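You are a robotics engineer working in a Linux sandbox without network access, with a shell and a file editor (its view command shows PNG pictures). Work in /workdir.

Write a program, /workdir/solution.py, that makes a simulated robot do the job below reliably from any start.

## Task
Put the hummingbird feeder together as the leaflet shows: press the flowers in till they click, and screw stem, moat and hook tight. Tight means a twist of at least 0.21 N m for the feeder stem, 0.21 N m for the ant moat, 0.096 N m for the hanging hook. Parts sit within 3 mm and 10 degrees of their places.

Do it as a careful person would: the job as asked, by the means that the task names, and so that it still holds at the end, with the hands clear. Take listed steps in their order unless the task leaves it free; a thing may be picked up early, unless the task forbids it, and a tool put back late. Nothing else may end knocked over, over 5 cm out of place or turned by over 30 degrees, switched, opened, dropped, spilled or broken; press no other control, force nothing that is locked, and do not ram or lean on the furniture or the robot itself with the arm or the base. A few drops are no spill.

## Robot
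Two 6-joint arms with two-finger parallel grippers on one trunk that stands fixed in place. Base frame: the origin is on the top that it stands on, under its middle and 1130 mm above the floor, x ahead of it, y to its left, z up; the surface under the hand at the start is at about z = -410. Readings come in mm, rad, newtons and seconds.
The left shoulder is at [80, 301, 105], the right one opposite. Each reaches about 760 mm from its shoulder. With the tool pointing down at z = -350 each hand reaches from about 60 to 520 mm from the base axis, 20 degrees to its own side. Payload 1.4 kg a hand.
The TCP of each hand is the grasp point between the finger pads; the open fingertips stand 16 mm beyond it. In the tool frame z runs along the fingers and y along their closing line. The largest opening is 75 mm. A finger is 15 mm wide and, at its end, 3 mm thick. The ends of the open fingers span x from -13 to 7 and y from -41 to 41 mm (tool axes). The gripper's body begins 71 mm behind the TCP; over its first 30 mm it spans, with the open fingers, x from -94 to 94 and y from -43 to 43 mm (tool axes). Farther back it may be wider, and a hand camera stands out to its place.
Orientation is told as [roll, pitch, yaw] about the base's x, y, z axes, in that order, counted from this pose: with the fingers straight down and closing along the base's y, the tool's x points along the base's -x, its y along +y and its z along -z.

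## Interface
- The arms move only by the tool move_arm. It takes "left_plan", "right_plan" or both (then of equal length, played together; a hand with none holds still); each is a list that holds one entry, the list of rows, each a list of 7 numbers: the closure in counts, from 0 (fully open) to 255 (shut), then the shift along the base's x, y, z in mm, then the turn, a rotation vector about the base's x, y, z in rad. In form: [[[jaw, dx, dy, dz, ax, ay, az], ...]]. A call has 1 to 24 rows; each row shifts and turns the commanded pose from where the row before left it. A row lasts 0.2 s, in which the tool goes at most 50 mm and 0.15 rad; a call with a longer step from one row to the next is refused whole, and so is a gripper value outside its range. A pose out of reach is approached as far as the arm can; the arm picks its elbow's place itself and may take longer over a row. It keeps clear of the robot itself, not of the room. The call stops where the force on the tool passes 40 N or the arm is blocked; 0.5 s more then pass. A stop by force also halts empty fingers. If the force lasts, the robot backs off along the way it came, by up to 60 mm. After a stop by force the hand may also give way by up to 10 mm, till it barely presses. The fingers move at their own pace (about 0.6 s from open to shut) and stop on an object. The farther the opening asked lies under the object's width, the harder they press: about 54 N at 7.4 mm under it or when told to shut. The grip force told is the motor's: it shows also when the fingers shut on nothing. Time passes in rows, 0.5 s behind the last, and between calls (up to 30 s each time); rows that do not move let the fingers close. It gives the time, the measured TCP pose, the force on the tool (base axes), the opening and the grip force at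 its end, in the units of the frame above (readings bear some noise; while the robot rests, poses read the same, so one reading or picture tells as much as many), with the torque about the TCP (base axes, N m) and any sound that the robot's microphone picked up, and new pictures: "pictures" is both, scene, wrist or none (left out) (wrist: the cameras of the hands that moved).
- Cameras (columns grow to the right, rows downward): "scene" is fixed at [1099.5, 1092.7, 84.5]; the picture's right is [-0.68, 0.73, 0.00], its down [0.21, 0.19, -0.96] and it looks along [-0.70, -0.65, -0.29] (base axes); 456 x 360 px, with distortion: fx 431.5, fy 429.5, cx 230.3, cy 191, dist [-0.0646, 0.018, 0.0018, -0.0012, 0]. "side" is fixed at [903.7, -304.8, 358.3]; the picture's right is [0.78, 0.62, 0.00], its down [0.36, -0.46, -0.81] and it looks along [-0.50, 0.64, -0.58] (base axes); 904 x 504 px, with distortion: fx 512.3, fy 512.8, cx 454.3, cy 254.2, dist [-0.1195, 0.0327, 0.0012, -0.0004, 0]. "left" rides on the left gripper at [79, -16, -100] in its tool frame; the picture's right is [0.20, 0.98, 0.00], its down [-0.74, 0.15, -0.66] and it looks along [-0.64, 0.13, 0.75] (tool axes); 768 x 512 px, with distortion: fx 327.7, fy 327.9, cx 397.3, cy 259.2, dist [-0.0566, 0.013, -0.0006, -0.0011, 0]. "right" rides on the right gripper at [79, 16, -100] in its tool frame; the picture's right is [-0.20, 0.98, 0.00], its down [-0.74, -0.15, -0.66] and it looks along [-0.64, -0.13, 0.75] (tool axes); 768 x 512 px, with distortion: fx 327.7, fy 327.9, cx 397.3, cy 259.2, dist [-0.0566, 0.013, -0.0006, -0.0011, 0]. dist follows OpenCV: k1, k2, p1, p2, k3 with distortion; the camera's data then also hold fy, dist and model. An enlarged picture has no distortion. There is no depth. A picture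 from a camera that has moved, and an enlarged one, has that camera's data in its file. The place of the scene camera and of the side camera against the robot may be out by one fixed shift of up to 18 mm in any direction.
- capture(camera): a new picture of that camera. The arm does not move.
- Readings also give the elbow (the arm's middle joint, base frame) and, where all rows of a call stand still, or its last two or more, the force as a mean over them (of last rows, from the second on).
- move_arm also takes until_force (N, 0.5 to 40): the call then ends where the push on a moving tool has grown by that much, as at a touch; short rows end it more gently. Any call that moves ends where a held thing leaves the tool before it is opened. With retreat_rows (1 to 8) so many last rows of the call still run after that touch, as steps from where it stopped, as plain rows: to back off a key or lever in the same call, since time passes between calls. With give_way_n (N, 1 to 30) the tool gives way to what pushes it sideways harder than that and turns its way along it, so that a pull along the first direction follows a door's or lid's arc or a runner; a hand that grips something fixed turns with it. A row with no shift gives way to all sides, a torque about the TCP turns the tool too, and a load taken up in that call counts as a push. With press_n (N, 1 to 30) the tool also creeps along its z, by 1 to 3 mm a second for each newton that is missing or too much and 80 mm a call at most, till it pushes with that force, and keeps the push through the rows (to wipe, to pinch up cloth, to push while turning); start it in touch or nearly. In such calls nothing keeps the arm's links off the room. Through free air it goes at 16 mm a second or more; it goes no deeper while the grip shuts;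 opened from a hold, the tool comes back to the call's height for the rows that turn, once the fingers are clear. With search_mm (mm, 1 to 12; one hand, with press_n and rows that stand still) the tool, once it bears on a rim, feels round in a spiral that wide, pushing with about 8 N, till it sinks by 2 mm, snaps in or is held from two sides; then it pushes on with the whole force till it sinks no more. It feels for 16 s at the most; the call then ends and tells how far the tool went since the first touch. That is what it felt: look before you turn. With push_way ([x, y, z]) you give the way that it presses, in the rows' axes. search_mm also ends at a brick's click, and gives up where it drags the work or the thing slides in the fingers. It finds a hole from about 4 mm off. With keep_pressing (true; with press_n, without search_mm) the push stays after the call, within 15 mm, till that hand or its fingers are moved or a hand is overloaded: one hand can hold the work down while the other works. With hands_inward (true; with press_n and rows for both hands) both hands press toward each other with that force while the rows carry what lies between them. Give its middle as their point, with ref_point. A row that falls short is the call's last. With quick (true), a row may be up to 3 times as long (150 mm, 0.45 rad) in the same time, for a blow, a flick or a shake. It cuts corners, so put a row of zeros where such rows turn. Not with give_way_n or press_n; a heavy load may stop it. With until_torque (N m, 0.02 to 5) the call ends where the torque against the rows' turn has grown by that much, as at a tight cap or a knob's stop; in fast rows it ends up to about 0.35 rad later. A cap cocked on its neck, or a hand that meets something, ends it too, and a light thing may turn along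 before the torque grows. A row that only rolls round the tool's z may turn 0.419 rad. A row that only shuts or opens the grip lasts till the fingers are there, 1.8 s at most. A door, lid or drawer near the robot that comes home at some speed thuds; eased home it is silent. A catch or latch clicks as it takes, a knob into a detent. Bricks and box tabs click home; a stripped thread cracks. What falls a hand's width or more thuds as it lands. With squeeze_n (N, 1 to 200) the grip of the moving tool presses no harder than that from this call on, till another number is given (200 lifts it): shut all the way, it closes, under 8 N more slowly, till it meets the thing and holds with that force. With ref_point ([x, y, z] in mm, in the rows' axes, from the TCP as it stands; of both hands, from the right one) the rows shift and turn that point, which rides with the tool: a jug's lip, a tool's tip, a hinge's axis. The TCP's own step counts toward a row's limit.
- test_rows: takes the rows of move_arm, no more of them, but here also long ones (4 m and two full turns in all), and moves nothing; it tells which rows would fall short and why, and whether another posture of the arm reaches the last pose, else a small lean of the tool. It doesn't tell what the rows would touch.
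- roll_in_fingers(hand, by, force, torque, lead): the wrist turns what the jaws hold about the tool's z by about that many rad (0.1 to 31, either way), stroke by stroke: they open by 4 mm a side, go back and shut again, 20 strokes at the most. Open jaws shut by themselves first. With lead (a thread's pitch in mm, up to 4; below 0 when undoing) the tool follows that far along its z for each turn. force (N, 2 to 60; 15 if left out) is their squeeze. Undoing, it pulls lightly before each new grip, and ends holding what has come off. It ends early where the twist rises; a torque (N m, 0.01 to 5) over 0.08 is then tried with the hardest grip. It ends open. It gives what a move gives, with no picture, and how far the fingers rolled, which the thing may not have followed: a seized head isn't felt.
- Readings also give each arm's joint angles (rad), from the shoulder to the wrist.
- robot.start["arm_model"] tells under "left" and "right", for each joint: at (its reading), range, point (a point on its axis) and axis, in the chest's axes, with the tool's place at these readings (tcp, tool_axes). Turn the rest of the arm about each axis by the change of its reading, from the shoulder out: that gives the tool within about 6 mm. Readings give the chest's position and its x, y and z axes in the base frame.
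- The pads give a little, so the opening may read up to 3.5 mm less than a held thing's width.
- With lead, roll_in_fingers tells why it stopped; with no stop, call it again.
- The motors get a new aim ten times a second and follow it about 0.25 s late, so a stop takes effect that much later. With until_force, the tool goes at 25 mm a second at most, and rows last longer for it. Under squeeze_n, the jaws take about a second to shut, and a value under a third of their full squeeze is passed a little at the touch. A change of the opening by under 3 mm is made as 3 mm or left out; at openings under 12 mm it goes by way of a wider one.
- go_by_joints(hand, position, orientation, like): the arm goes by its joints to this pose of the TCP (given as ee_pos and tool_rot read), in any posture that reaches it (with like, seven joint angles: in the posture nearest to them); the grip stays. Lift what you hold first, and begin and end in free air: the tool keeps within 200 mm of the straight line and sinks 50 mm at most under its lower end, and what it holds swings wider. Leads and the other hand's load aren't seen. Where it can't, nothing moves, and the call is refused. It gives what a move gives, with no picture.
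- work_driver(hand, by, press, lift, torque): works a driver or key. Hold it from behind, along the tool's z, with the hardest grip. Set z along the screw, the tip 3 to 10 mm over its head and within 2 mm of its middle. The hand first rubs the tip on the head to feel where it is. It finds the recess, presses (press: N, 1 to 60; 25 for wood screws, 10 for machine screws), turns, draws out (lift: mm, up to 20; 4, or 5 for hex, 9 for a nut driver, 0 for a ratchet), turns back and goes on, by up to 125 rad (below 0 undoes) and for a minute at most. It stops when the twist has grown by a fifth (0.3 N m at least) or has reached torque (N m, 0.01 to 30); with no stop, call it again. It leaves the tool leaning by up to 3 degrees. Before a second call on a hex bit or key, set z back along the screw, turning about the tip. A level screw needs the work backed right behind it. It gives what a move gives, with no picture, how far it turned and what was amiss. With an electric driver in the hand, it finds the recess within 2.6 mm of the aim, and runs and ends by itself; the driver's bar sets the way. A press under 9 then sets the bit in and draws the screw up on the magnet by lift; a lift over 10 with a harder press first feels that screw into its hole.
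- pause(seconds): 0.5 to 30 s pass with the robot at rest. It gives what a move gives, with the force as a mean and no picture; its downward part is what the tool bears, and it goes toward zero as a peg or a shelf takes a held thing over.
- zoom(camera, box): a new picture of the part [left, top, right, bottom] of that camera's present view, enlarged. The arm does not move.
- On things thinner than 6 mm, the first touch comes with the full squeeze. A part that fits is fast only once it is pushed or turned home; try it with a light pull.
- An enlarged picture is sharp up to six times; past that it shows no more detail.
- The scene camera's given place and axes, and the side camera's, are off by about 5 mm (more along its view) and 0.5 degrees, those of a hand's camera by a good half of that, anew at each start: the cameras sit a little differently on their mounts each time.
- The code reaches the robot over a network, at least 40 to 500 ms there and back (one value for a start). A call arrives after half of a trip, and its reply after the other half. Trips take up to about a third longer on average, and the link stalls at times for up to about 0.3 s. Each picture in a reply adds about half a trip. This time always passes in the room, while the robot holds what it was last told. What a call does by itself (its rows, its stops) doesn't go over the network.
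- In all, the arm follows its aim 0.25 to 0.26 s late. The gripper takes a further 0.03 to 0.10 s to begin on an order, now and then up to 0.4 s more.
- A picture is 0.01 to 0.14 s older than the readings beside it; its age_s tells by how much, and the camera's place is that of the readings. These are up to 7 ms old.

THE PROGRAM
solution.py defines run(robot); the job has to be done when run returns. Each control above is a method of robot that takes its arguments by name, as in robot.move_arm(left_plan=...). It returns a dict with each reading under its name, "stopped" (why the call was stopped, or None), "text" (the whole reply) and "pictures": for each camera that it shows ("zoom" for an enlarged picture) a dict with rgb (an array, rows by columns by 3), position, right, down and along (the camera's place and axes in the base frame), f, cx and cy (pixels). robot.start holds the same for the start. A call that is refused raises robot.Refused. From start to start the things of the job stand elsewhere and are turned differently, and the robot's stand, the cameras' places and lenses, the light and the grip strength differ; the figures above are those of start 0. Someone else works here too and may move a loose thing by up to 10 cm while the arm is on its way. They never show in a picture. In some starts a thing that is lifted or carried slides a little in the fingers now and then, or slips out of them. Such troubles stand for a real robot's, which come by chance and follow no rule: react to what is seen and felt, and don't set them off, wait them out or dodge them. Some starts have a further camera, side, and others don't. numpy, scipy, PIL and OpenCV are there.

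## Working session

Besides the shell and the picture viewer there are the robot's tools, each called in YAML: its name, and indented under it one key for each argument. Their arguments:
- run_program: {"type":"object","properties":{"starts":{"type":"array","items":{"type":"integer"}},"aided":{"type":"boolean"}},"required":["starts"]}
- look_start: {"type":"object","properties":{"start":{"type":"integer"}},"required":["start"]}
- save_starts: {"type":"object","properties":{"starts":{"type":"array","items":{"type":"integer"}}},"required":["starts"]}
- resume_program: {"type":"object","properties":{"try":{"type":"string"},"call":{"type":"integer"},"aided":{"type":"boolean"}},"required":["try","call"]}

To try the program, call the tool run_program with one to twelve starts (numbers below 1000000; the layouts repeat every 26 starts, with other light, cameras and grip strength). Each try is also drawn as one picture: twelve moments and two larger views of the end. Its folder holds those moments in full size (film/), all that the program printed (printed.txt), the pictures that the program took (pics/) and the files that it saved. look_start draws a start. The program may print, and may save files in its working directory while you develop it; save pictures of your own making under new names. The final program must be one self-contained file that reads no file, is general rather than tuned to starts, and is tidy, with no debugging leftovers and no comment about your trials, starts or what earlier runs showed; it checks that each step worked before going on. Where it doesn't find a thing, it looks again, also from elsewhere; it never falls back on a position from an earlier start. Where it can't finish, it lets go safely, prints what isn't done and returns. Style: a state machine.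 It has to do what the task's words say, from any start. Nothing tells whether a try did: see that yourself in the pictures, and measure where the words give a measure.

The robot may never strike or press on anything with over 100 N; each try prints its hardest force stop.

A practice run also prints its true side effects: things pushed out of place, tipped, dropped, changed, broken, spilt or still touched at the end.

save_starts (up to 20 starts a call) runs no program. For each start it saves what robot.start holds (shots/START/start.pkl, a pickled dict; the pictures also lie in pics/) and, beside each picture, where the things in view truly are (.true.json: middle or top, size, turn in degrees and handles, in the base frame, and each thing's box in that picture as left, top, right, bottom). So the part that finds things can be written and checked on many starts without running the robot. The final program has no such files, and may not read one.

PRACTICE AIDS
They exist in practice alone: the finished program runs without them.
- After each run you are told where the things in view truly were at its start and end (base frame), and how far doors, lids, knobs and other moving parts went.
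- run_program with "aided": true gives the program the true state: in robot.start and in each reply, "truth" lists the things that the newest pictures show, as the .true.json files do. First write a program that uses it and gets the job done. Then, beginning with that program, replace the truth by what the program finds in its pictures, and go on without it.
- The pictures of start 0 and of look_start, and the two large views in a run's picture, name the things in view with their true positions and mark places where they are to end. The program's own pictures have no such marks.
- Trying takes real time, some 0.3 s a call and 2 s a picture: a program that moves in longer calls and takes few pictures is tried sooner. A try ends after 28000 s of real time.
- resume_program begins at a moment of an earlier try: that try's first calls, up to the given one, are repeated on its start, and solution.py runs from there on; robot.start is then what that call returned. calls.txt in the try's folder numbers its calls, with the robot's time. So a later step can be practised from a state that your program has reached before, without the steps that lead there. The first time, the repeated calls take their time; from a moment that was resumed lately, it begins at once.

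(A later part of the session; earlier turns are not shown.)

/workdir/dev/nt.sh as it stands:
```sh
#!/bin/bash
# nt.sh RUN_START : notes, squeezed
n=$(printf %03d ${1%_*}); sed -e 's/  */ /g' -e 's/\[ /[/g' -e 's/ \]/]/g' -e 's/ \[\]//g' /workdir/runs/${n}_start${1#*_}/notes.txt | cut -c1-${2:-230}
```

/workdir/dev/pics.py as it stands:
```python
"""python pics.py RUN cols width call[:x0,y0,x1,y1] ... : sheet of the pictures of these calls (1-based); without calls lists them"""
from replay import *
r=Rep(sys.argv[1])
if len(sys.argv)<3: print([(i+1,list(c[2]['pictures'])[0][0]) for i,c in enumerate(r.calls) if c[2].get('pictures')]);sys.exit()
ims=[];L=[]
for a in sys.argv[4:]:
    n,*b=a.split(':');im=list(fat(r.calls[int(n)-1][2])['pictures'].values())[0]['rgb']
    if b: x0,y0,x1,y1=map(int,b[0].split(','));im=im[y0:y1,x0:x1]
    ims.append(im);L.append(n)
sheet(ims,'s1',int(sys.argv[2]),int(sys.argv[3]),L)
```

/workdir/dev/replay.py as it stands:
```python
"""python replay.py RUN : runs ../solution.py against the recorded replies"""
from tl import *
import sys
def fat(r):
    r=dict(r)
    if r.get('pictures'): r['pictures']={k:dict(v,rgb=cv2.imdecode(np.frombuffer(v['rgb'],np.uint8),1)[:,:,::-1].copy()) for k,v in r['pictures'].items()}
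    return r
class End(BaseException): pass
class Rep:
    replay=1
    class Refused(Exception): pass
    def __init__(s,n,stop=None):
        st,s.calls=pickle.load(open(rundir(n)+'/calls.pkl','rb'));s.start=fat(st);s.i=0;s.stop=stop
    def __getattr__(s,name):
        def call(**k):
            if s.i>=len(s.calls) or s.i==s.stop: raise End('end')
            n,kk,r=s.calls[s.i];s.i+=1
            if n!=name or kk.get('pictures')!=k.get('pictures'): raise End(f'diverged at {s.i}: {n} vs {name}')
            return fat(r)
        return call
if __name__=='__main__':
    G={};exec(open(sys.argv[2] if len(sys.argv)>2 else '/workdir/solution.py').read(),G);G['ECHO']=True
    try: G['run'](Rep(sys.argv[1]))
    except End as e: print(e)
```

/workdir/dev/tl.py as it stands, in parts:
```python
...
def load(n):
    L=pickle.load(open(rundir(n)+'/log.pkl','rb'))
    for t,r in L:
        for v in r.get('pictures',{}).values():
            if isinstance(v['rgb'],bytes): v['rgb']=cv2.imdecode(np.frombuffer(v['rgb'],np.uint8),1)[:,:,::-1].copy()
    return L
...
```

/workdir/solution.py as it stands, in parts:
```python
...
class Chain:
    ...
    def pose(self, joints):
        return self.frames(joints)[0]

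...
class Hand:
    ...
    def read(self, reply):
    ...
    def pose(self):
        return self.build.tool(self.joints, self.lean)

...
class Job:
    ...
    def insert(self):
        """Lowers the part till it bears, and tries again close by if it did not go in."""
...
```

```bash
cd /workdir; for r in 20_0 20_29; do dev/nt.sh $r 170 | grep -E 'INSERT|lower' | sed -e 's/ lower//' | awk '{printf "%s | ", $0} /INSERT/{printf "\n"}' | sed -e 's/\[[0-9]*\] == INSERT \([a-z]*\) |/\n\1:/' -e 's/\[[0-9]*\] (/(/g' | grep -v '^$' | cut -c1-900; echo ------; done
```

```text
ring: 
(0, 0) 31.50 [0.11 0.17 32.11] T(343 367 z33 y-165 t0)  | (0, 0) 28 [-0.87 -0.28 28.7] T(342 367 z30 y-165 t0)  | (0, 0) 24 [0.08 -0.33 24.4] T(342 367 z26 y-165 t0)  | (0, 0) 20 [0.16 0.1 20.79] T(343 367 z22 y-165 t0)  | (0, 0) 16 [-0.74 -0.53 16.58] T(342 367 z18 y-165 t0)  | (0, 0) 12 [-0.49 -0.48 16.28] T(342 367 z19 y-165 t1)  | 
guard: 
(0, 0) 47.50 [0.17 0.06 47.15] T(342 366 z47 y119 t1)  | (0, 0) 44 [0.97 0.32 44.7] T(343 366 z44 y119 t1)  | (0, 0) 40 [1.05 0.32 39.56] T(343 366 z39 y119 t1)  | (0, 0) 36 [0.46 0.03 35.83] T(343 366 z36 y119 t1)  | (0, 0) 32 [0.72 0.07 31.88] T(343 366 z32 y119 t1)  | (0, 0) 28 [0.27 -0.01 27.99] T(342 366 z28 y119 t1)  | (0, 0) 24 [0.12 -0.04 24.21] T(342 366 z24 y119 t1)  | (0, 0) 20 [-0.12 -0.05 19.46] T(342 366 z19 y119 t1)  | (0, 0) 16 [0.32 0.07 15.81] T(343 366 z16 y119 t1)  | (0, 0) 12 [0.88 0.02 11.96] T(343 366 z12 y119 t1)  | (0, 0) 8 [0.78 0.02 10.45] T(343 366 z10 y119 t1)  | 
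cover: 
(0, 0) 41.50 [0.66 0.59 43.79] T(348 369 z43 y57 t0)  | (0, 0) 38 [0.68 0.62 43.67] T(348 369 z43 y57 t1)  | 
cover: 
(0, 0) 41.50 [-0.56 -0.19 41.89] T(348 368 z41 y57 t1)  | (0, 0) 38 [-0.75 -0.46 38.12] T(348 368 z37 y57 t1)  | (0, 0) 34 [-0.6 -0.49 33.82] T(348 368 z33 y57 t1)  | (0, 0) 30 [-0.46 -0.39 30.1] T(348 368 z29 y57 t1)  | (0, 0) 26 [-0.28 -0.27 29.67] T(349 368 z29 y57 t1)  | [158] == APPROACH flower | [164] == GRASP flower | [169] == CARRY flower | 
flower: 
(0, 0) 35.50 [-0.14 -0.34 36.37] T(386 365 z39 y65 t0)  | (0, 0) 32 [0.07 -0.28 36.24] T(386 365 z39 y65 t1)  | (0, 0) 35.50 [-0.69 0.14 35.98] T(385 366 z39 y65 t1)  | (0, 0) 32 [-0.8 0.12 35.71] T(385 366 z39 y65 t1)  | (1.3, 0) 35.50 [1.24 0.05 35.52] T(387 366 z38 y65 t1)  | (1.3, 0) 32 [1.66 0.16 32.19] T(388 366 z35 y65 t1)  | (1.3, 0) 28 [1.93 0.82 27.56] T(388 366 z30 y65 t1)  | (1.3, 0) 24 [1.86 0.6 26.99] T(388 366 z30 y65 t1)  | [197] == PRESS flower | [202] == RELEASE flower | [205] == CHECK flower | [206] == APPROACH flower | [212] == GRASP flower | [217] == CARRY flower | 
flower: 
(0, 0) 35.50 [0.99 0.74 36.43] T(370 402 z38 y159 t0)  | (0, 0) 32 [0.83 0.51 32.87] T(370 402 z34 y159 t0)  | (0, 0) 28 [0.94 0.59 28.6] T(370 402 z30 y159 t0)  | (0, 0) 24 [1.11 0.57 28.38] T(370 402 z30 y159 t0)  | [231] == PRESS flower | [237] == RELEASE flower | [240] == CHECK flower | [241] == APPROACH flower | [247] == GRASP flower | [253] == CARRY flower | 
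flower: 
(0, 0) 35.50 [0.08 0.15 36.2] T(329 403 z37 y112 t0)  | (0, 0) 32 [-0.08 0.08 32.48] T(328 403 z33 y112 t0)  | (0, 0) 28 [-0.73 -0.21 29.26] T(328 403 z30 y112 t0)  | (0, 0) 24 [-0.22 -0.13 28.85] T(329 403 z30 y112 t0)  | [265] == PRESS flower | [273] == RELEASE flower | [276] == CHECK flower | [277] == APPROACH flower | [284] == GRASP flower | [289] == CARRY flower | 
flower: 
(0, 0) 35.50 [-0.6 -0.15 35.66] T(306 369 z36 y67 t1)  | (0, 0) 32 [-0.7 -0.15 31.68] T(307 369 z32 y67 t1)  | (0, 0) 28 [0.26 0.06 29.83] T(307 369 z30 y67 t1)  | (0, 0) 24 [0.26 0.25 29.31] T(307 369 z30 y67 t1)  | [300] == PRESS flower | [306] == RELEASE flower | [309] == CHECK flower | [310] == APPROACH flower | [316] == GRASP flower | [323] == CARRY flower | 
flower: 
(0, 0) 35.50 [0.45 -0.22 36.13] T(326 334 z36 y74 t1)  | (0, 0) 32 [-0.6 -0.06 32.67] T(325 334 z32 y75 t1)  | (0, 0) 28 [-0.24 -0.11 30.09] T(325 334 z30 y75 t1)  | (0, 0) 24 [-0.24 0.04 28.88] T(325 334 z29 y75 t1) heard: snap | [335] == PRESS flower | [337] == RELEASE flower | [340] == CHECK flower | [341] == APPROACH flower | [347] == GRASP flower | [352] == CARRY flower | 
flower: 
(0, 0) 35.50 [1.07 0.22 35.1] T(366 332 z36 y103 t1)  | (0, 0) 32 [1.5 0.34 31.72] T(367 332 z32 y103 t1)  | (0, 0) 28 [0.95 0.03 29.52] T(366 332 z30 y103 t1)  | (0, 0) 24 [1.24 0.19 29.14] T(367 332 z30 y103 t1)  | [363] == PRESS flower | [371] == RELEASE flower | [374] == CHECK flower | 
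stem: 
(0, 0) 59.50 [-0.06 -0.13 60.07] T(347 367 z60 y98 t0)  | (0, 0) 56 [-0.13 0.2 56.47] T(348 367 z57 y98 t0)  | (0, 0) 52 [-0.39 0.22 54.62] T(347 367 z55 y98 t0)  | 
shade: 
(0, 0) 124.50 [-0.03 -0.08 124.94] T(350 367 z125 y19 t1)  | (0, 0) 121 [0.28 -0.18 120.84] T(350 367 z121 y19 t1)  | (0, 0) 117 [0.3 -0.03 116.64] T(350 367 z117 y19 t1)  | (0, 0) 113 [1.4 0.42 113.33] T(351 367 z113 y19 t1)  | (0, 0) 109 [1.16 0.63 109.36] T(351 368 z109 y20 t1)  | (0, 0) 105 [1.4 0.79 105.24] T(351 368 z105 y20 t1)  | (0, 0) 101 [1.26 0.72 104.85] T(351 368 z105 y20 t1)  | 
moat: 
(0, 0) 146.50 [-0.63 0.05 147.58] T(349 366 z149 y135 t1)  | (0, 0) 143 [-0.39 0.01 147.26] T(349 366 z149 y135 t1)  | (0, 0) 146.50 [0.48 0.01 146.69] T(350 366 z148 y135 t1)  | (0, 0) 143 [1.06 0.51 142.92] T(350 367 z145 y135 t1)  | (0, 0) 139 [1.32 -0.41 141.09] T(351 366 z143 y135 t1)  | (0, 0) 135 [2.02 0.17 140.43] T(351 367 z142 y135 t0)  | 
hook: 
(0, 0) 175.50 [-1.11 -0.12 175.18] T(351 373 z194 y14 t0)  | (0, 0) 172 [-0.95 0.16 174.7] T(351 373 z194 y14 t0)  | (0, 0) 175.50 [0.03 -0.18 175.13] T(352 372 z194 y13 t1)  | (0, 0) 172 [1.43 0.81 172.15] T(354 373 z191 y13 t1)  | (0, 0) 168 [1.96 0.84 170.92] T(354 373 z190 y13 t0)  | 
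------
ring: 
(0, 0) 31.50 [0.37 0.46 31.96] T(312 325 z33 y-173 t1)  | (0, 0) 28 [-0.09 0.32 28.23] T(311 325 z29 y-173 t1)  | (0, 0) 24 [0.34 -0.06 24.29] T(312 325 z26 y-173 t1)  | (0, 0) 20 [-0.42 0.05 20.62] T(311 325 z22 y-173 t1)  | (0, 0) 16 [0.87 0.36 16.94] T(312 326 z19 y-173 t0)  | (0, 0) 12 [-0.15 0. 15.89] T(311 325 z19 y-173 t1)  | 
guard: 
(0, 0) 47.50 [0.73 0.03 47.84] T(312 324 z47 y129 t1)  | (0, 0) 44 [-0.24 -0.11 44.62] T(311 324 z44 y129 t1)  | (0, 0) 40 [0.08 -0.04 40.71] T(311 324 z40 y129 t1)  | (0, 0) 36 [-0.36 -0.29 35.77] T(311 324 z36 y129 t1)  | (0, 0) 32 [-0.23 -0.02 31.94] T(312 324 z31 y129 t1)  | (0, 0) 28 [0.58 -0.06 28.01] T(311 324 z28 y129 t1)  | (0, 0) 24 [0.23 0.13 24.26] T(312 325 z24 y129 t1)  | (0, 0) 20 [0. 0.07 19.98] T(312 325 z19 y129 t1)  | (0, 0) 16 [0.33 0.25 15.67] T(312 325 z15 y129 t1)  | (0, 0) 12 [-0.12 0.02 11.44] T(312 325 z11 y129 t1)  | (0, 0) 8 [1.18 0.38 10.37] T(312 325 z10 y129 t1)  | 
cover: 
(0, 0) 41.50 [-0.07 -0.06 40.71] T(311 324 z40 y41 t1)  | (0, 0) 38 [0.25 0.04 37.55] T(312 324 z37 y41 t1)  | (0, 0) 34 [-0.31 -0.23 33.6] T(311 324 z32 y41 t1)  | (0, 0) 30 [0.08 -0.19 30.25] T(311 324 z29 y41 t1)  | (0, 0) 26 [0.75 -0.3 29.22] T(312 324 z29 y41 t0)  | [166] == APPROACH flower | [172] == GRASP flower | [177] == CARRY flower | 
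flower: 
(0, 0) 35.50 [1.43 0.23 35.68] T(351 312 z36 y58 t1)  | (0, 0) 32 [-0.77 0.28 32.38] T(348 312 z34 y58 t1)  | (0, 0) 28 [-0.82 0.24 29.18] T(348 312 z30 y58 t1)  | (0, 0) 24 [0.05 0.18 28.74] T(349 312 z30 y58 t1)  | [189] == PRESS flower | [197] == RELEASE flower | [200] == CHECK flower | [201] == APPROACH flower | [207] == GRASP flower | [212] == CARRY flower | 
flower: 
(0, 0) 35.50 [0.46 0. 36.03] T(341 351 z38 y100 t0)  | (0, 0) 32 [0.31 0.3 32.06] T(340 351 z34 y99 t0)  | (0, 0) 28 [0.21 -0.09 28.53] T(340 351 z30 y99 t0)  | (0, 0) 24 [0.96 0.11 28.01] T(341 351 z30 y99 t0)  | [225] == PRESS flower | [230] == RELEASE flower | [233] == CHECK flower | [234] == APPROACH flower | [240] == GRASP flower | [245] == CARRY flower | 
flower: 
(0, 0) 35.50 [0.46 -0.04 35.55] T(303 363 z36 y66 t1)  | (0, 0) 32 [-0.45 -0.33 31.72] T(302 363 z32 y66 t1)  | (0, 0) 28 [1.06 0.11 29.14] T(302 363 z30 y66 t1)  | (0, 0) 24 [1.44 0.2 28.86] T(303 364 z30 y66 t1)  | [257] == PRESS flower | [265] == RELEASE flower | [268] == CHECK flower | [269] == APPROACH flower | [275] == GRASP flower | [280] == CARRY flower | 
flower: 
(0, 0) 35.50 [0.11 0.23 35.79] T(272 337 z36 y63 t1)  | (0, 0) 32 [-0.16 -0.09 32.2] T(272 337 z32 y63 t1)  | (0, 0) 28 [-0.34 0.06 30.09] T(272 337 z30 y63 t1)  | (0, 0) 24 [2.67 0.69 29.06] T(273 337 z30 y63 t1)  | [291] == PRESS flower | [299] == RELEASE flower | [302] == CHECK flower | [303] == APPROACH flower | [309] == GRASP flower | [314] == CARRY flower | 
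flower: 
(0, 0) 35.50 [1.2 -0.17 39.16] T(279 299 z38 y171 t1)  | (0, 0) 35.50 [0.88 0.29 39.43] T(281 299 z39 y171 t0)  | (1.3, 0) 35.50 [1.92 0.55 39.57] T(281 300 z39 y172 t0)  | (-1.3, 0) 35.50 [-0.76 -1.06 35.5] T(279 298 z34 y172 t1)  | (-1.3, 0) 32 [-0.18 -1.17 31.84] T(279 298 z31 y172 t1)  | (-1.3, 0) 28 [0.06 -0.65 30.78] T(280 298 z30 y172 t1)  | [347] == PRESS flower | [352] == RELEASE flower | [355] == CHECK flower | [356] == APPROACH flower | [362] == GRASP flower | [368] == CARRY flower | 
flower: 
(0, 0) 35.50 [-0.13 0.15 34.86] T(318 285 z36 y52 t1)  | (0, 0) 32 [0.14 0.17 31.66] T(318 285 z33 y52 t1)  | (0, 0) 28 [0.98 0.01 29.07] T(318 285 z30 y52 t1)  | (0, 0) 24 [3.36 0.08 28.61] T(319 285 z30 y52 t1)  | [379] == PRESS flower | [385] == RELEASE flower | [388] == CHECK flower | 
stem: 
(0, 0) 59.50 [0.45 -0.36 59.48] T(308 323 z61 y68 t1)  | (0, 0) 56 [0.86 0.08 56.19] T(309 323 z58 y68 t1)  | (0, 0) 52 [1.32 -0.61 53.78] T(309 323 z56 y68 t1)  | (0, 0) 48 [1.38 -0.32 53.5] T(309 323 z55 y68 t0)  | 
shade: 
(0, 0) 124.50 [-0.43 0.17 123.82] T(314 319 z124 y63 t1)  | (0, 0) 121 [0.45 0.1 120.41] T(315 319 z121 y63 t1)  | (0, 0) 117 [0.12 -0.05 115.96] T(315 319 z117 y63 t1)  | (0, 0) 113 [1.03 -0.03 112.34] T(316 319 z113 y63 t1)  | (0, 0) 109 [0.28 0.53 108.67] T(315 319 z109 y63 t1)  | (0, 0) 105 [0.63 0.63 105.03] T(316 319 z106 y63 t1)  | (0, 0) 101 [3.47 0.9 104.73] T(316 319 z106 y63 t1)  | 
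moat: 
(0, 0) 146.50 [0.88 0.58 145.77] T(315 318 z148 y126 t1)  | (0, 0) 143 [1.7 1.13 142.23] T(315 319 z145 y126 t1)  | (0, 0) 139 [1.58 0.56 140.34] T(315 319 z143 y126 t1)  | (0, 0) 135 [5.48 1.4 139.31] T(316 319 z142 y126 t0)  | 
hook: 
(0, 0) 175.50 [-0.17 -0.22 175.06] T(316 316 z193 y4 t0)  | (0, 0) 172 [1.46 -0.21 171.96] T(317 317 z190 y4 t0)  | (0, 0) 168 [1.99 0.93 171.36] T(318 318 z190 y3 t0)  | 
------
```

```bash
cd /workdir; dev/nt.sh 20_29 170 | awk -F'[][]' '$2>=700 && $2<=740' ; cd dev; python pics.py 20_29 3 640 706 730 731 733 734 739
```

```text
[701] == CHECK moat
[702] feeder 0 False 0.89 [0.6 -3.27 0.63] -0.62 T(317 317 z0 y69 t0)
[702] check 0.99 [1.08 0.24 -0.69] [-0.07 0.8] T(317 317 z139 y106 t0) T(317 317 z0 y69 t0)
[702] == CHOOSE None
[702] == APPROACH hook
[705] down [-0.11 0.88 0.64] [0. 0. 0. 0. 0. 0.] [-1. 1. -1. -1. -1. -1.]
[706] SETBACK the hook is not where it was
[706] == RECOVER hook
[710] == CHOOSE hook
[710] == SEEK hook
[713] down [-1.28 1.1 -0.11] [-0. 2. -7. 8. 1. -2.] [-0.9 1. 1. -1. -1. -1.]
[716] down [-0.18 0.99 -0.12] [1. 3. -6. 10. 1. -2.] [-1. 1. 1. -1. -1. -1.]
[719] down [-0.82 -0.02 0.65] [1. 3. -6. 11. 2. -3.] [-1. 1. 1. -1. -1. -1.]
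[722] down [3.17 2.08 0.61] [1. 2. -4. 11. 3. -4.] [-1. 1. 1. -1. -0.9 -1.]
[725] down [-1.18 0.16 -1.32] [0. 1. -8. 9. 2. -4.] [-1. 1. 1. -1. -1. -1.]
[726] == CHOOSE hook
[726] == APPROACH hook
[729] down [-0.64 1.02 0.28] [-0. 5. -11. 12. 3. -5.] [-1. 1. -1. -1. -1. -1.]
[731] look 80 [4.27 2.97 -0.01] -133.72 yaw 17.78 tilt -0.00 T(454 343 z16 y85 t0)
[732] down [-0.23 -0.32 0.79] [-1. 4. -10. 12. 4. -5.] [-1. 1. -1. -1. -1. -1.]
[734] look 25 [-2.96 -1.43 -0.14] 83.98 yaw 39.83 tilt 10.00 T(454 343 z16 y85 t0)
[734] == GRASP hook
[735] down [-0.69 -0.66 0.96] [-1. 2. -7. 10. 2. -4.] [-1. 1. -1. -1. -1. -1.]
[736] at grasp [-0.27 -0.45 0.25] T(454 343 z16 y85 t0)
[737] closed 2.90 T(459 344 z16 y46 t1)
[739] held 3 0.89 [4.27 1.22 -0.14] [-0.03 0.06] T(453 344 z57 y46 t1)
[739] == CARRY hook
```

View /workdir/pics/s1.png

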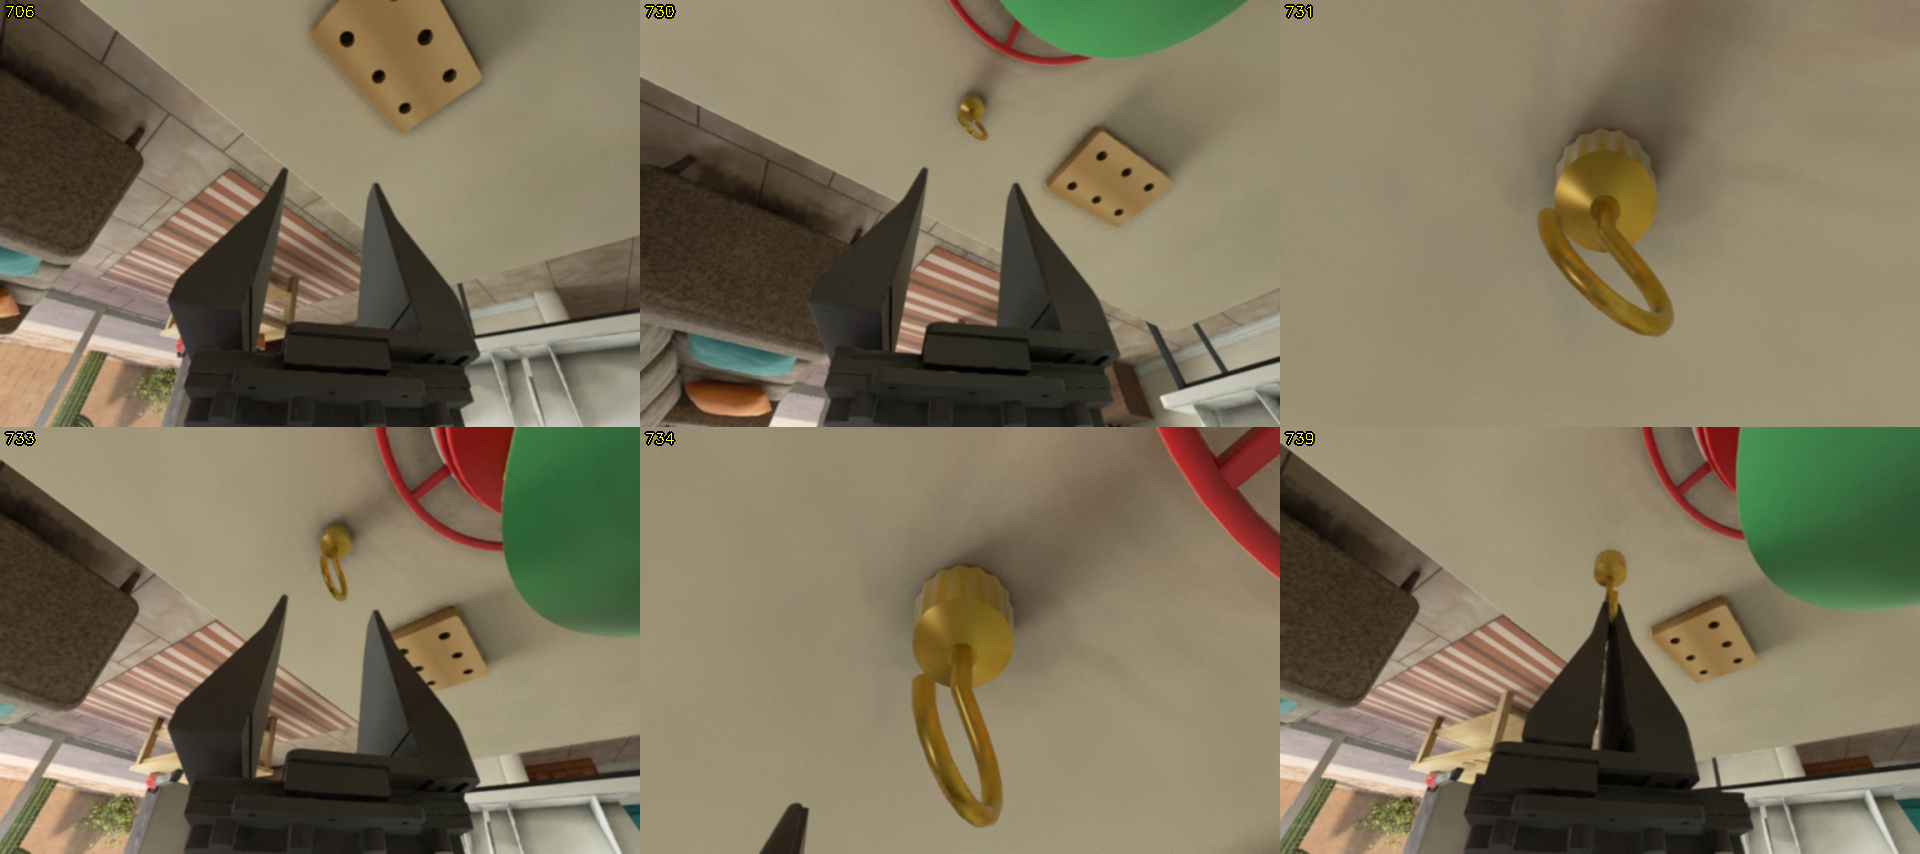

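```bash
cd /workdir/dev; dev=1; ./nt.sh 20_29 150 | awk -F'[][]' '$2>=405 && $2<=680' | grep -E 'regrip|down|stroke' | cut -c1-130 | head -70
cat > /tmp/a.py <<'E'
import sys,resource,time;sys.path.insert(0,'/workdir/dev')
from replay import *
G={};exec(open('/workdir/runs/020_start29/solution.py').read(),G)
B=G['Bench'];old=B.see_loose
def see(self,view,place):
    b={p:p.pose.p.copy() for p in self.loose};r=old(self,view,place)
    for p in b:
        d=np.linalg.norm(p.pose.p-b[p])
        if d>4: print(len(G['CALLS']),p.kind,b[p].round(),p.pose.p.round(),flush=True)
    return r
B.see_loose=see
t=time.process_time()
try: G['run'](Rep('20_29',stop=710))
except End as e: print(e)
print(time.process_time()-t,resource.getrusage(0).ru_maxrss/1000)
print([n for n in G['NOTES'] if 'bench' in n])
E
python /tmp/a.py
```

```text
[407] down [0.21 -0.19 -0.05] [4. -3. 1. 3. 6. 5.] [-1. 1. -1. -1. -1. -1.]
[416] down [0.04 -0.98 0.] [3. -3. 1. 2. 4. 4.] [-1. 1. -1. -1. -1. -1.]
[419] down [-1.02 -0.48 0.39] [3. -2. -2. 9. 1. 3.] [-1. 1. -1. -1. -1. -1.]
[420] down [0.39 0.21 -0.1] [3. -3. -2. 12. 1. 3.] [-1. 1. -1. -1. -1. -1.]
[421] regrip 20.20 [-0.61 -0.17 -0.05] T(309 324 z55 y68 t0)
[424] stroke False 0.05 [0.28 0.02 -0.94] [-0.31 -0.28] T(309 324 z55 y3 t0) T(309 324 z0 y83 t0) 
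[425] stroke False 0.01 [0.54 -1.92 -0.89] [-0.19 -0.36] T(309 323 z55 y-65 t0) T(309 323 z0 y83 t0) 
[426] stroke False 0.02 [0.17 -2.16 -1.18] [0.2 -0.4] T(309 323 z54 y-122 t0) T(309 323 z0 y83 t0) 
[432] down [-1.73 0.05 2.56] [0. 0. 0. 0. 0. 0.] [-1. 1. -1. -1. -1. -1.]
[435] down [-1.62 -0.16 1.56] [1. -5. 5. 0. 2. -1.] [-1. 1. -1. -1. -1. -1.]
[436] down [0.39 0.39 1.1] [1. -8. 8. 2. 3. -1.] [-1. 1. -1. -1. -1. -1.]
[437] regrip 20.60 [-0.77 0.08 1.22] T(310 324 z55 y-122 t0)
[440] stroke False 0.02 [-0.86 0.42 -2.09] [-0.13 0.1] T(310 324 z54 y173 t0) T(310 324 z0 y83 t0) 
[441] stroke False 0.04 [-0.4 -0.15 -2.15] [0.11 0.04] T(310 324 z54 y105 t0) T(310 324 z0 y82 t0) 
[442] stroke False 0.08 [-0.52 0.08 -2.27] [0.62 -0.32] T(310 323 z54 y48 t0) T(310 323 z0 y82 t0) 
[448] down [-0.17 -0.61 1.16] [0. 0. 0. 0. 0. 0.] [-1. 1. -1. -1. -1. -1.]
[451] regrip 20.20 [-0.91 -0.81 1.23] T(310 323 z54 y49 t0)
[454] stroke False 0.03 [0.13 0.6 -2.31] [-0.29 0.22] T(310 323 z54 y-17 t0) T(310 323 z0 y83 t0) 
[455] stroke False 0.01 [0.63 -0.93 -2.31] [0.28 -0.1] T(310 323 z54 y-85 t0) T(310 323 z0 y83 t0) 
[456] stroke False 0.09 [-0.5 -1.48 -2.49] [0.55 -0.31] T(310 323 z53 y-142 t0) T(310 323 z0 y82 t0) 
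[462] down [-0.21 0.34 1.09] [0. 0. 0. 0. 0. 0.] [-1. 1. -1. -1. -1. -1.]
[465] regrip 20.40 [-1.82 -1.08 1.2] T(312 323 z54 y-142 t0)
[468] stroke False 0.05 [1.42 1.05 -2.34] [-0.14 0.48] T(312 323 z53 y153 t0) T(312 323 z0 y82 t0) 
[469] stroke False 0.01 [1.48 -0.4 -2.65] [0.55 0.45] T(312 323 z53 y85 t0) T(312 323 z0 y82 t0) 
[470] stroke False 0.04 [0.57 -0.62 -2.5] [0.93 0.09] T(312 322 z53 y29 t0) T(312 323 z0 y82 t0) 
[476] down [-0.36 0.83 1.76] [0. 0. 0. 0. 0. 0.] [-1. 1. -1. -1. -1. -1.]
[479] down [0.88 0.58 0.5] [-0. -4. 3. -0. 2. -3.] [-1. 1. -1. -1. -1. -1.]
[480] down [-0.12 1.01 0.94] [0. -5. 4. -3. 3. -6.] [-1. 1. -1. -1. -1. -1.]
[481] down [-0.06 0.04 0.22] [-1. -7. 6. -5. 4. -7.] [-1. 1. -1. -1. -1. -1.]
[482] regrip 20.20 [-0.4 0.25 0.09] T(311 322 z53 y29 t0)
[485] stroke False 0.04 [-0.99 0.18 -1.48] [-0.31 0.02] T(312 322 z53 y-36 t0) T(312 322 z0 y82 t0) 
[486] stroke False 0.03 [-0.67 -0.42 -1.48] [-0.13 0.29] T(312 322 z52 y-105 t0) T(312 322 z0 y82 t0) 
[487] stroke False 0.06 [0.09 -0.48 -1.64] [0.34 0.14] T(312 322 z52 y-162 t0) T(312 322 z0 y82 t0) 
[493] down [-0.35 0.07 2.49] [0. 0. 0. 0. 0. 0.] [-1. 1. -1. -1. -1. -1.]
[496] down [-0.21 0.23 1.33] [1. -5. 4. 2. 2. 2.] [-1. 1. -1. -1. -1. -1.]
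[497] regrip 20.20 [-2.06 -0.35 1.23] T(314 322 z53 y-162 t0)
[500] stroke False 0.02 [0.58 0.84 -2.67] [-0.01 0.54] T(313 322 z52 y134 t0) T(313 322 z0 y82 t0) 
[501] stroke True -0.02 [0.68 1.3 -2.07] [0.61 0.99] T(313 322 z52 y71 t0) T(313 322 z0 y82 t0) 
[534] down [0.39 0.84 -0.54] [0. 0. 0. 0. 0. 0.] [-1. 1. -1. -1. -1. -1.]
[536] down [0.84 2.25 0.73] [0. 4. -11. 10. 1. -3.] [-1. 1. -1. 1. -1. -1.]
[538] down [1.93 2.53 1.23] [1. 7. -12. 12. 3. -4.] [-1. 1. -1. 1. -1. -1.]
[539] down [0.78 1.61 1.4] [1. 9. -12. 12. 3. -4.] [-1. 1. -1. 1. -1. -1.]
[540] down [2.38 3.5 2.45] [1. 9. -12. 12. 4. -3.] [-1. 1. -1. 1. -1. -1.]
[541] down [2.18 3.63 2.56] [1. 10. -12. 12. 4. -2.] [-1. 1. -1. 1. -1. -1.]
[548] down [1.44 1.84 4.49] [1. 11. -12. 12. 6. -2.] [-1. 1. -1. -1. -1. -1.]
[550] down [0.43 -0.49 2.73] [0. -0. -9. 12. 7. -6.] [-1. 1. -1. -1. -1. -1.]
[552] down [0.41 -0.71 1.3] [2. -6. -5. 12. 7. -6.] [-1. 1. -1. -1. -1. -1.]
[553] down [-0.25 -0.22 0.5] [1. -8. -3. 11. 5. -4.] [-1. 1. -1. -1. -1. -1.]
[567] down [-0.63 2.49 -3.57] [1. -8. -1. 8. 4. -4.] [-1. 1. -1. -1. -1. -1.]
[569] down [-0.52 1.12 -1.78] [0. -3. -6. 11. 2. -5.] [-1. 1. -1. 1. -1. -1.]
[571] down [-0.63 -0.07 -0.66] [-0. -1. -7. 12. 3. -5.] [-1. 1. -1. 1. -1. -1.]
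[577] down [1.12 0.66 2.39] [-0. -1. -7. 11. 2. -4.] [-1. 1. -1. -1. -1. -1.]
[579] down [-1.17 -0.49 1.13] [-0. -6. -5. 12. 4. -6.] [-1. 1. -1. -1. -1. -1.]
[582] down [0.37 -0.42 0.35] [2. -7. -2. 9. 6. -5.] [-1. 1. -1. -1. -1. -1.]
[591] down [-0.49 0.26 -0.44] [1. -9. -2. 11. 4. -5.] [-1. 1. -1. -1. -1. -1.]
[594] down [-1.94 0.02 -0.92] [-3. -6. -4. 12. -1. -7.] [-1. 1. -1. -1. -1. -1.]
[595] down [-0.87 -0.21 -0.1] [-6. -4. -3. 10. -4. -10.] [-1. 1. -1. -1. -1. -1.]
[596] regrip 46.60 [-0.93 0.29 0.19] T(317 320 z142 y126 t0)
[599] stroke False 0.08 [1.05 -0.16 -1.23] [-0.12 -0.33] T(317 320 z142 y62 t0) T(317 320 z0 y76 t0) 
[600] stroke False 0.04 [1.46 -2.9 -1.05] [0.26 -0.87] T(317 319 z142 y-7 t0) T(317 319 z0 y76 t0) 
[601] stroke False 0.09 [-0.25 -3.46 -1.59] [-0.18 -1.03] T(316 319 z141 y-64 t0) T(317 319 z0 y76 t0) 
[607] down [0.41 -0.56 2.05] [0. 0. 0. 0. 0. 0.] [-1. 1. -1. -1. -1. -1.]
[610] down [-1.01 -0.51 1.4] [2. -4. 1. 3. 2. 1.] [-1. 1. -1. -1. -1. -1.]
[611] down [0.67 0.37 0.95] [3. -7. 5. 1. 2. 1.] [-1. 1. -1. -1. -1. -1.]
[612] regrip 45.80 [-0.79 -0.57 0.77] T(317 320 z142 y-65 t0)
[615] stroke False 0.07 [1.3 0.19 -2.01] [0.15 -0.23] T(317 320 z141 y-129 t0) T(317 320 z0 y75 t0) 
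[616] stroke False 0.05 [1.41 -3.19 -1.84] [0.24 -0.88] T(317 319 z141 y162 t0) T(317 319 z0 y75 t0) 
[617] stroke False 0.04 [-2.57 -4.05 -1.81] [-0.29 -1.05] T(316 319 z141 y105 t0) T(317 319 z1 y75 t0) 
[623] down [-1.45 -0.06 2.] [0. 0. 0. 0. 0. 0.] [-1. 1. -1. -1. -1. -1.]
[626] down [-1.5 -0.27 2.15] [1. -4. 4. 2. 2. 1.] [-1. 1. -1. -1. -1. -1.]
53 ring [ 291.   47. -409.] [ 236.   76. -410.]
122 flower [ 428.  554. -405.] [ 431.  519. -405.]
122 flower [ 428.  554. -405.] [ 435.  483. -405.]
170 flower [ 467.  523. -405.] [ 471.  521. -405.]
170 flower [ 463.  558. -405.] [ 467.  556. -405.]
205 flower [ 468.  557. -405.] [ 464.  554. -405.]
205 flower [ 467.  557. -405.] [ 463.  554. -405.]
238 flower [ 463.  554. -405.] [ 424.  551. -405.]
238 flower [ 470.  521. -406.] [ 467.  519. -406.]
273 flower [ 424.  550. -405.] [ 419.  545. -405.]
273 flower [ 466.  518. -406.] [ 464.  515. -406.]
307 flower [ 464.  516. -406.] [ 467.  479. -405.]
360 flower [ 467.  480. -405.] [ 461.  475. -405.]
568 moat [ 517.    4. -410.] [ 516.    8. -410.]
end
62.331921955999995 444.02
["[46] bench [('dish', 'T(312 325 z0 y83 t0)'), ('ring', 'T(289 49 z0 y119 t0)'), ('guard', 'T(494 123 z0 y101 t0)'), ('cover', 'T(291 537 z0 y81 t0)'), ('shade', 'T(365 737 z0 y113 t0)'), ('moat', 'T(512 7 z0 y89 t0)'), ('stem', 'T(430 266 z0 y57 t0)'), ('flower', 'T(471 556 z5 y95 t0)'), ('flower', 'T(474 520 z5 y95 t0)'), ('flower', 'T(431 552 z5 y95 t0)'), ('flower', 'T(474 520 z5 y95 t0)'), ('flower', 'T(471 556 z5 y95 t0)'), ('flower', 'T(431 552 z5 y95 t0)'), ('hook', 'T(454 343 z16 y85 t0)')] []"]
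```

```bash
cd /workdir/dev; df -h /workdir | tail -1; cat tl.py; cat ../runs/020_start0/pics/614_left.json; ls ../runs/020_start0/pics | head -14; python - <<'E'
import pickle,cv2,numpy as np
st,calls=pickle.load(open('/workdir/runs/020_start0/calls.pkl','rb'))
p=calls[613][2]['pictures']['left'];a=cv2.imdecode(np.frombuffer(p['rgb'],np.uint8),1);b=cv2.imread('/workdir/runs/020_start0/pics/614_left.png');print(np.abs(a.astype(int)-b).max(),p.keys(),calls[613][2].keys())
print(calls[612][2]['text']);print(calls[612][2]['truth'][0])
E
```

```text
/dev/vda        252G  3.1G   79G   4% /
import pickle,cv2,numpy as np,glob
def rundir(n): return sorted(glob.glob(f"/workdir/runs/{n:03d}_*" if isinstance(n,int) else "/workdir/runs/%03d_start%s"%(int(n.split("_")[0]),n.split("_")[1])))[0]
def load(n):
    L=pickle.load(open(rundir(n)+'/log.pkl','rb'))
    for t,r in L:
        for v in r.get('pictures',{}).values():
            if isinstance(v['rgb'],bytes): v['rgb']=cv2.imdecode(np.frombuffer(v['rgb'],np.uint8),1)[:,:,::-1].copy()
    return L
def pic(r): return list(r['pictures'].values())[0]
def sheet(ims,name,cols=3,w=None,labels=None):
    w=w or ims[0].shape[1];h=int(round(w*ims[0].shape[0]/ims[0].shape[1]))
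    out=[]
    for i,im in enumerate(ims):
        s=min(w/im.shape[1],h/im.shape[0]);im=cv2.resize(np.ascontiguousarray(im[:,:,::-1]),None,fx=s,fy=s,interpolation=cv2.INTER_AREA if s<1 else cv2.INTER_CUBIC)[:h,:w]
        o=np.zeros((h,w,3),np.uint8);o[:im.shape[0],:im.shape[1]]=im
        if labels: cv2.putText(o,str(labels[i]),(4,16),0,0.5,(0,0,0),3);cv2.putText(o,str(labels[i]),(4,16),0,0.5,(0,255,255),1)
        out.append(o)
    while len(out)%cols: out.append(out[0]*0)
    cv2.imwrite('/workdir/pics/'+name+'.png',np.vstack([np.hstack(out[i:i+cols]) for i in range(0,len(out),cols)]))
{"position": [245.5, 323.0, -159.0], "right": [-0.427, 0.903, -0.0467], "down": [0.4266, 0.2467, 0.8701], "along": [0.7973, 0.3516, -0.4906], "f": 327.7, "cx": 397.3, "cy": 259.2, "fy": 327.9, "dist": [-0.0566, 0.013, -0.0006, -0.0011, 0], "model": "radial", "age_s": 0.045}000_left.json
000_left.png
000_right.json
000_right.png
000_scene.json
000_scene.png
000_side.json
000_side.png
004_left.json
004_left.png
006_zoom.json
006_zoom.png
008_zoom.json
008_zoom.pngTraceback (most recent call last):
  File "<stdin>", line 3, in <module>
KeyError: 'left'
```

```bash
cd /workdir/dev; python - <<'E'
import pickle,cv2,numpy as np,glob,os
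st,calls=pickle.load(open('/workdir/runs/020_start0/calls.pkl','rb'))
idx=[i for i,c in enumerate(calls) if c[2].get('pictures')]
print(idx[:12],idx[-5:],len(idx));F=sorted(int(os.path.basename(f).split('_')[0]) for f in glob.glob('/workdir/runs/020_start0/pics/*.png'));print(F[:16],F[-5:],len(F))
i=idx[0];p=calls[i][2]['pictures']['left'];a=cv2.imdecode(np.frombuffer(p['rgb'],np.uint8),1);b=cv2.imread('/workdir/runs/020_start0/pics/004_left.png');print(i,np.abs(a.astype(int)-b).max(),p.keys(),calls[i][2].keys())
print(calls[611][2]['text']);print(calls[611][2]['truth'][0])
E
```

```text
[2, 4, 6, 8, 10, 12, 15, 17, 19, 21, 23, 25] [1226, 1278, 1279, 1292, 1293] 185
[0, 0, 0, 0, 4, 6, 8, 10, 13, 15, 19, 22, 24, 27, 30, 32] [1295, 1348, 1349, 1362, 1363] 189
2 0 dict_keys(['position', 'right', 'down', 'along', 'f', 'cx', 'cy', 'fy', 'dist', 'model', 'age_s', 'rgb']) dict_keys(['stopped', 'text', 'taken', 'truth', 'pictures'])
t: 1148.5
left_ee_pos: [350.2, 376.1, -244.2]
left_tool_rot: [0.011, -0.007, 1.967]
left_ft_force: [-0.8, -1.0, 0.1]
left_mean force: [-0.42, -1.07, 1.17]
left_ft_torque: [0.0, 0.01, 0.02]
left_grip_width: 63.7
left_grasp_force: 0.0
left_joint angles: [-0.4, 1.023, 0.0, 2.143, -0.014, 1.578, 1.567]
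left_elbow: [286.0, 394.9, 243.0]
right_ee_pos: [298.6, -251.1, 110.9]
right_tool_rot: [-0.014, 0.017, 0.01]
right_ft_force: [0.1, 0.7, -0.3]
right_mean force: [-0.31, 0.04, 0.05]
right_ft_torque: [0.01, 0.05, 0.01]
right_grip_width: 75.0
right_grasp_force: 0.0
right_joint angles: [0.18, 0.075, 0.0, 1.806, 1.278, 1.581, 0.168]
right_elbow: [99.0, -292.9, 368.0]
left joints allow a turn about the tool's z of: [3.84, -0.349]
chest position: [-0.1, 0.0, 104.8]
chest axes: [[1.0, 0.0, 0.0], [0.0, 1.0, 0.0], [0.0, 0.0, 1.0]]
{'name': 'nectar dish', 'centre': [351.0, 369.0, -379.0], 'size': [132.0, 132.0, 62.0], 'yaw': 81.0, 'tilt': 0, 'foot_top_z': [-410.0, -348.0]}
```

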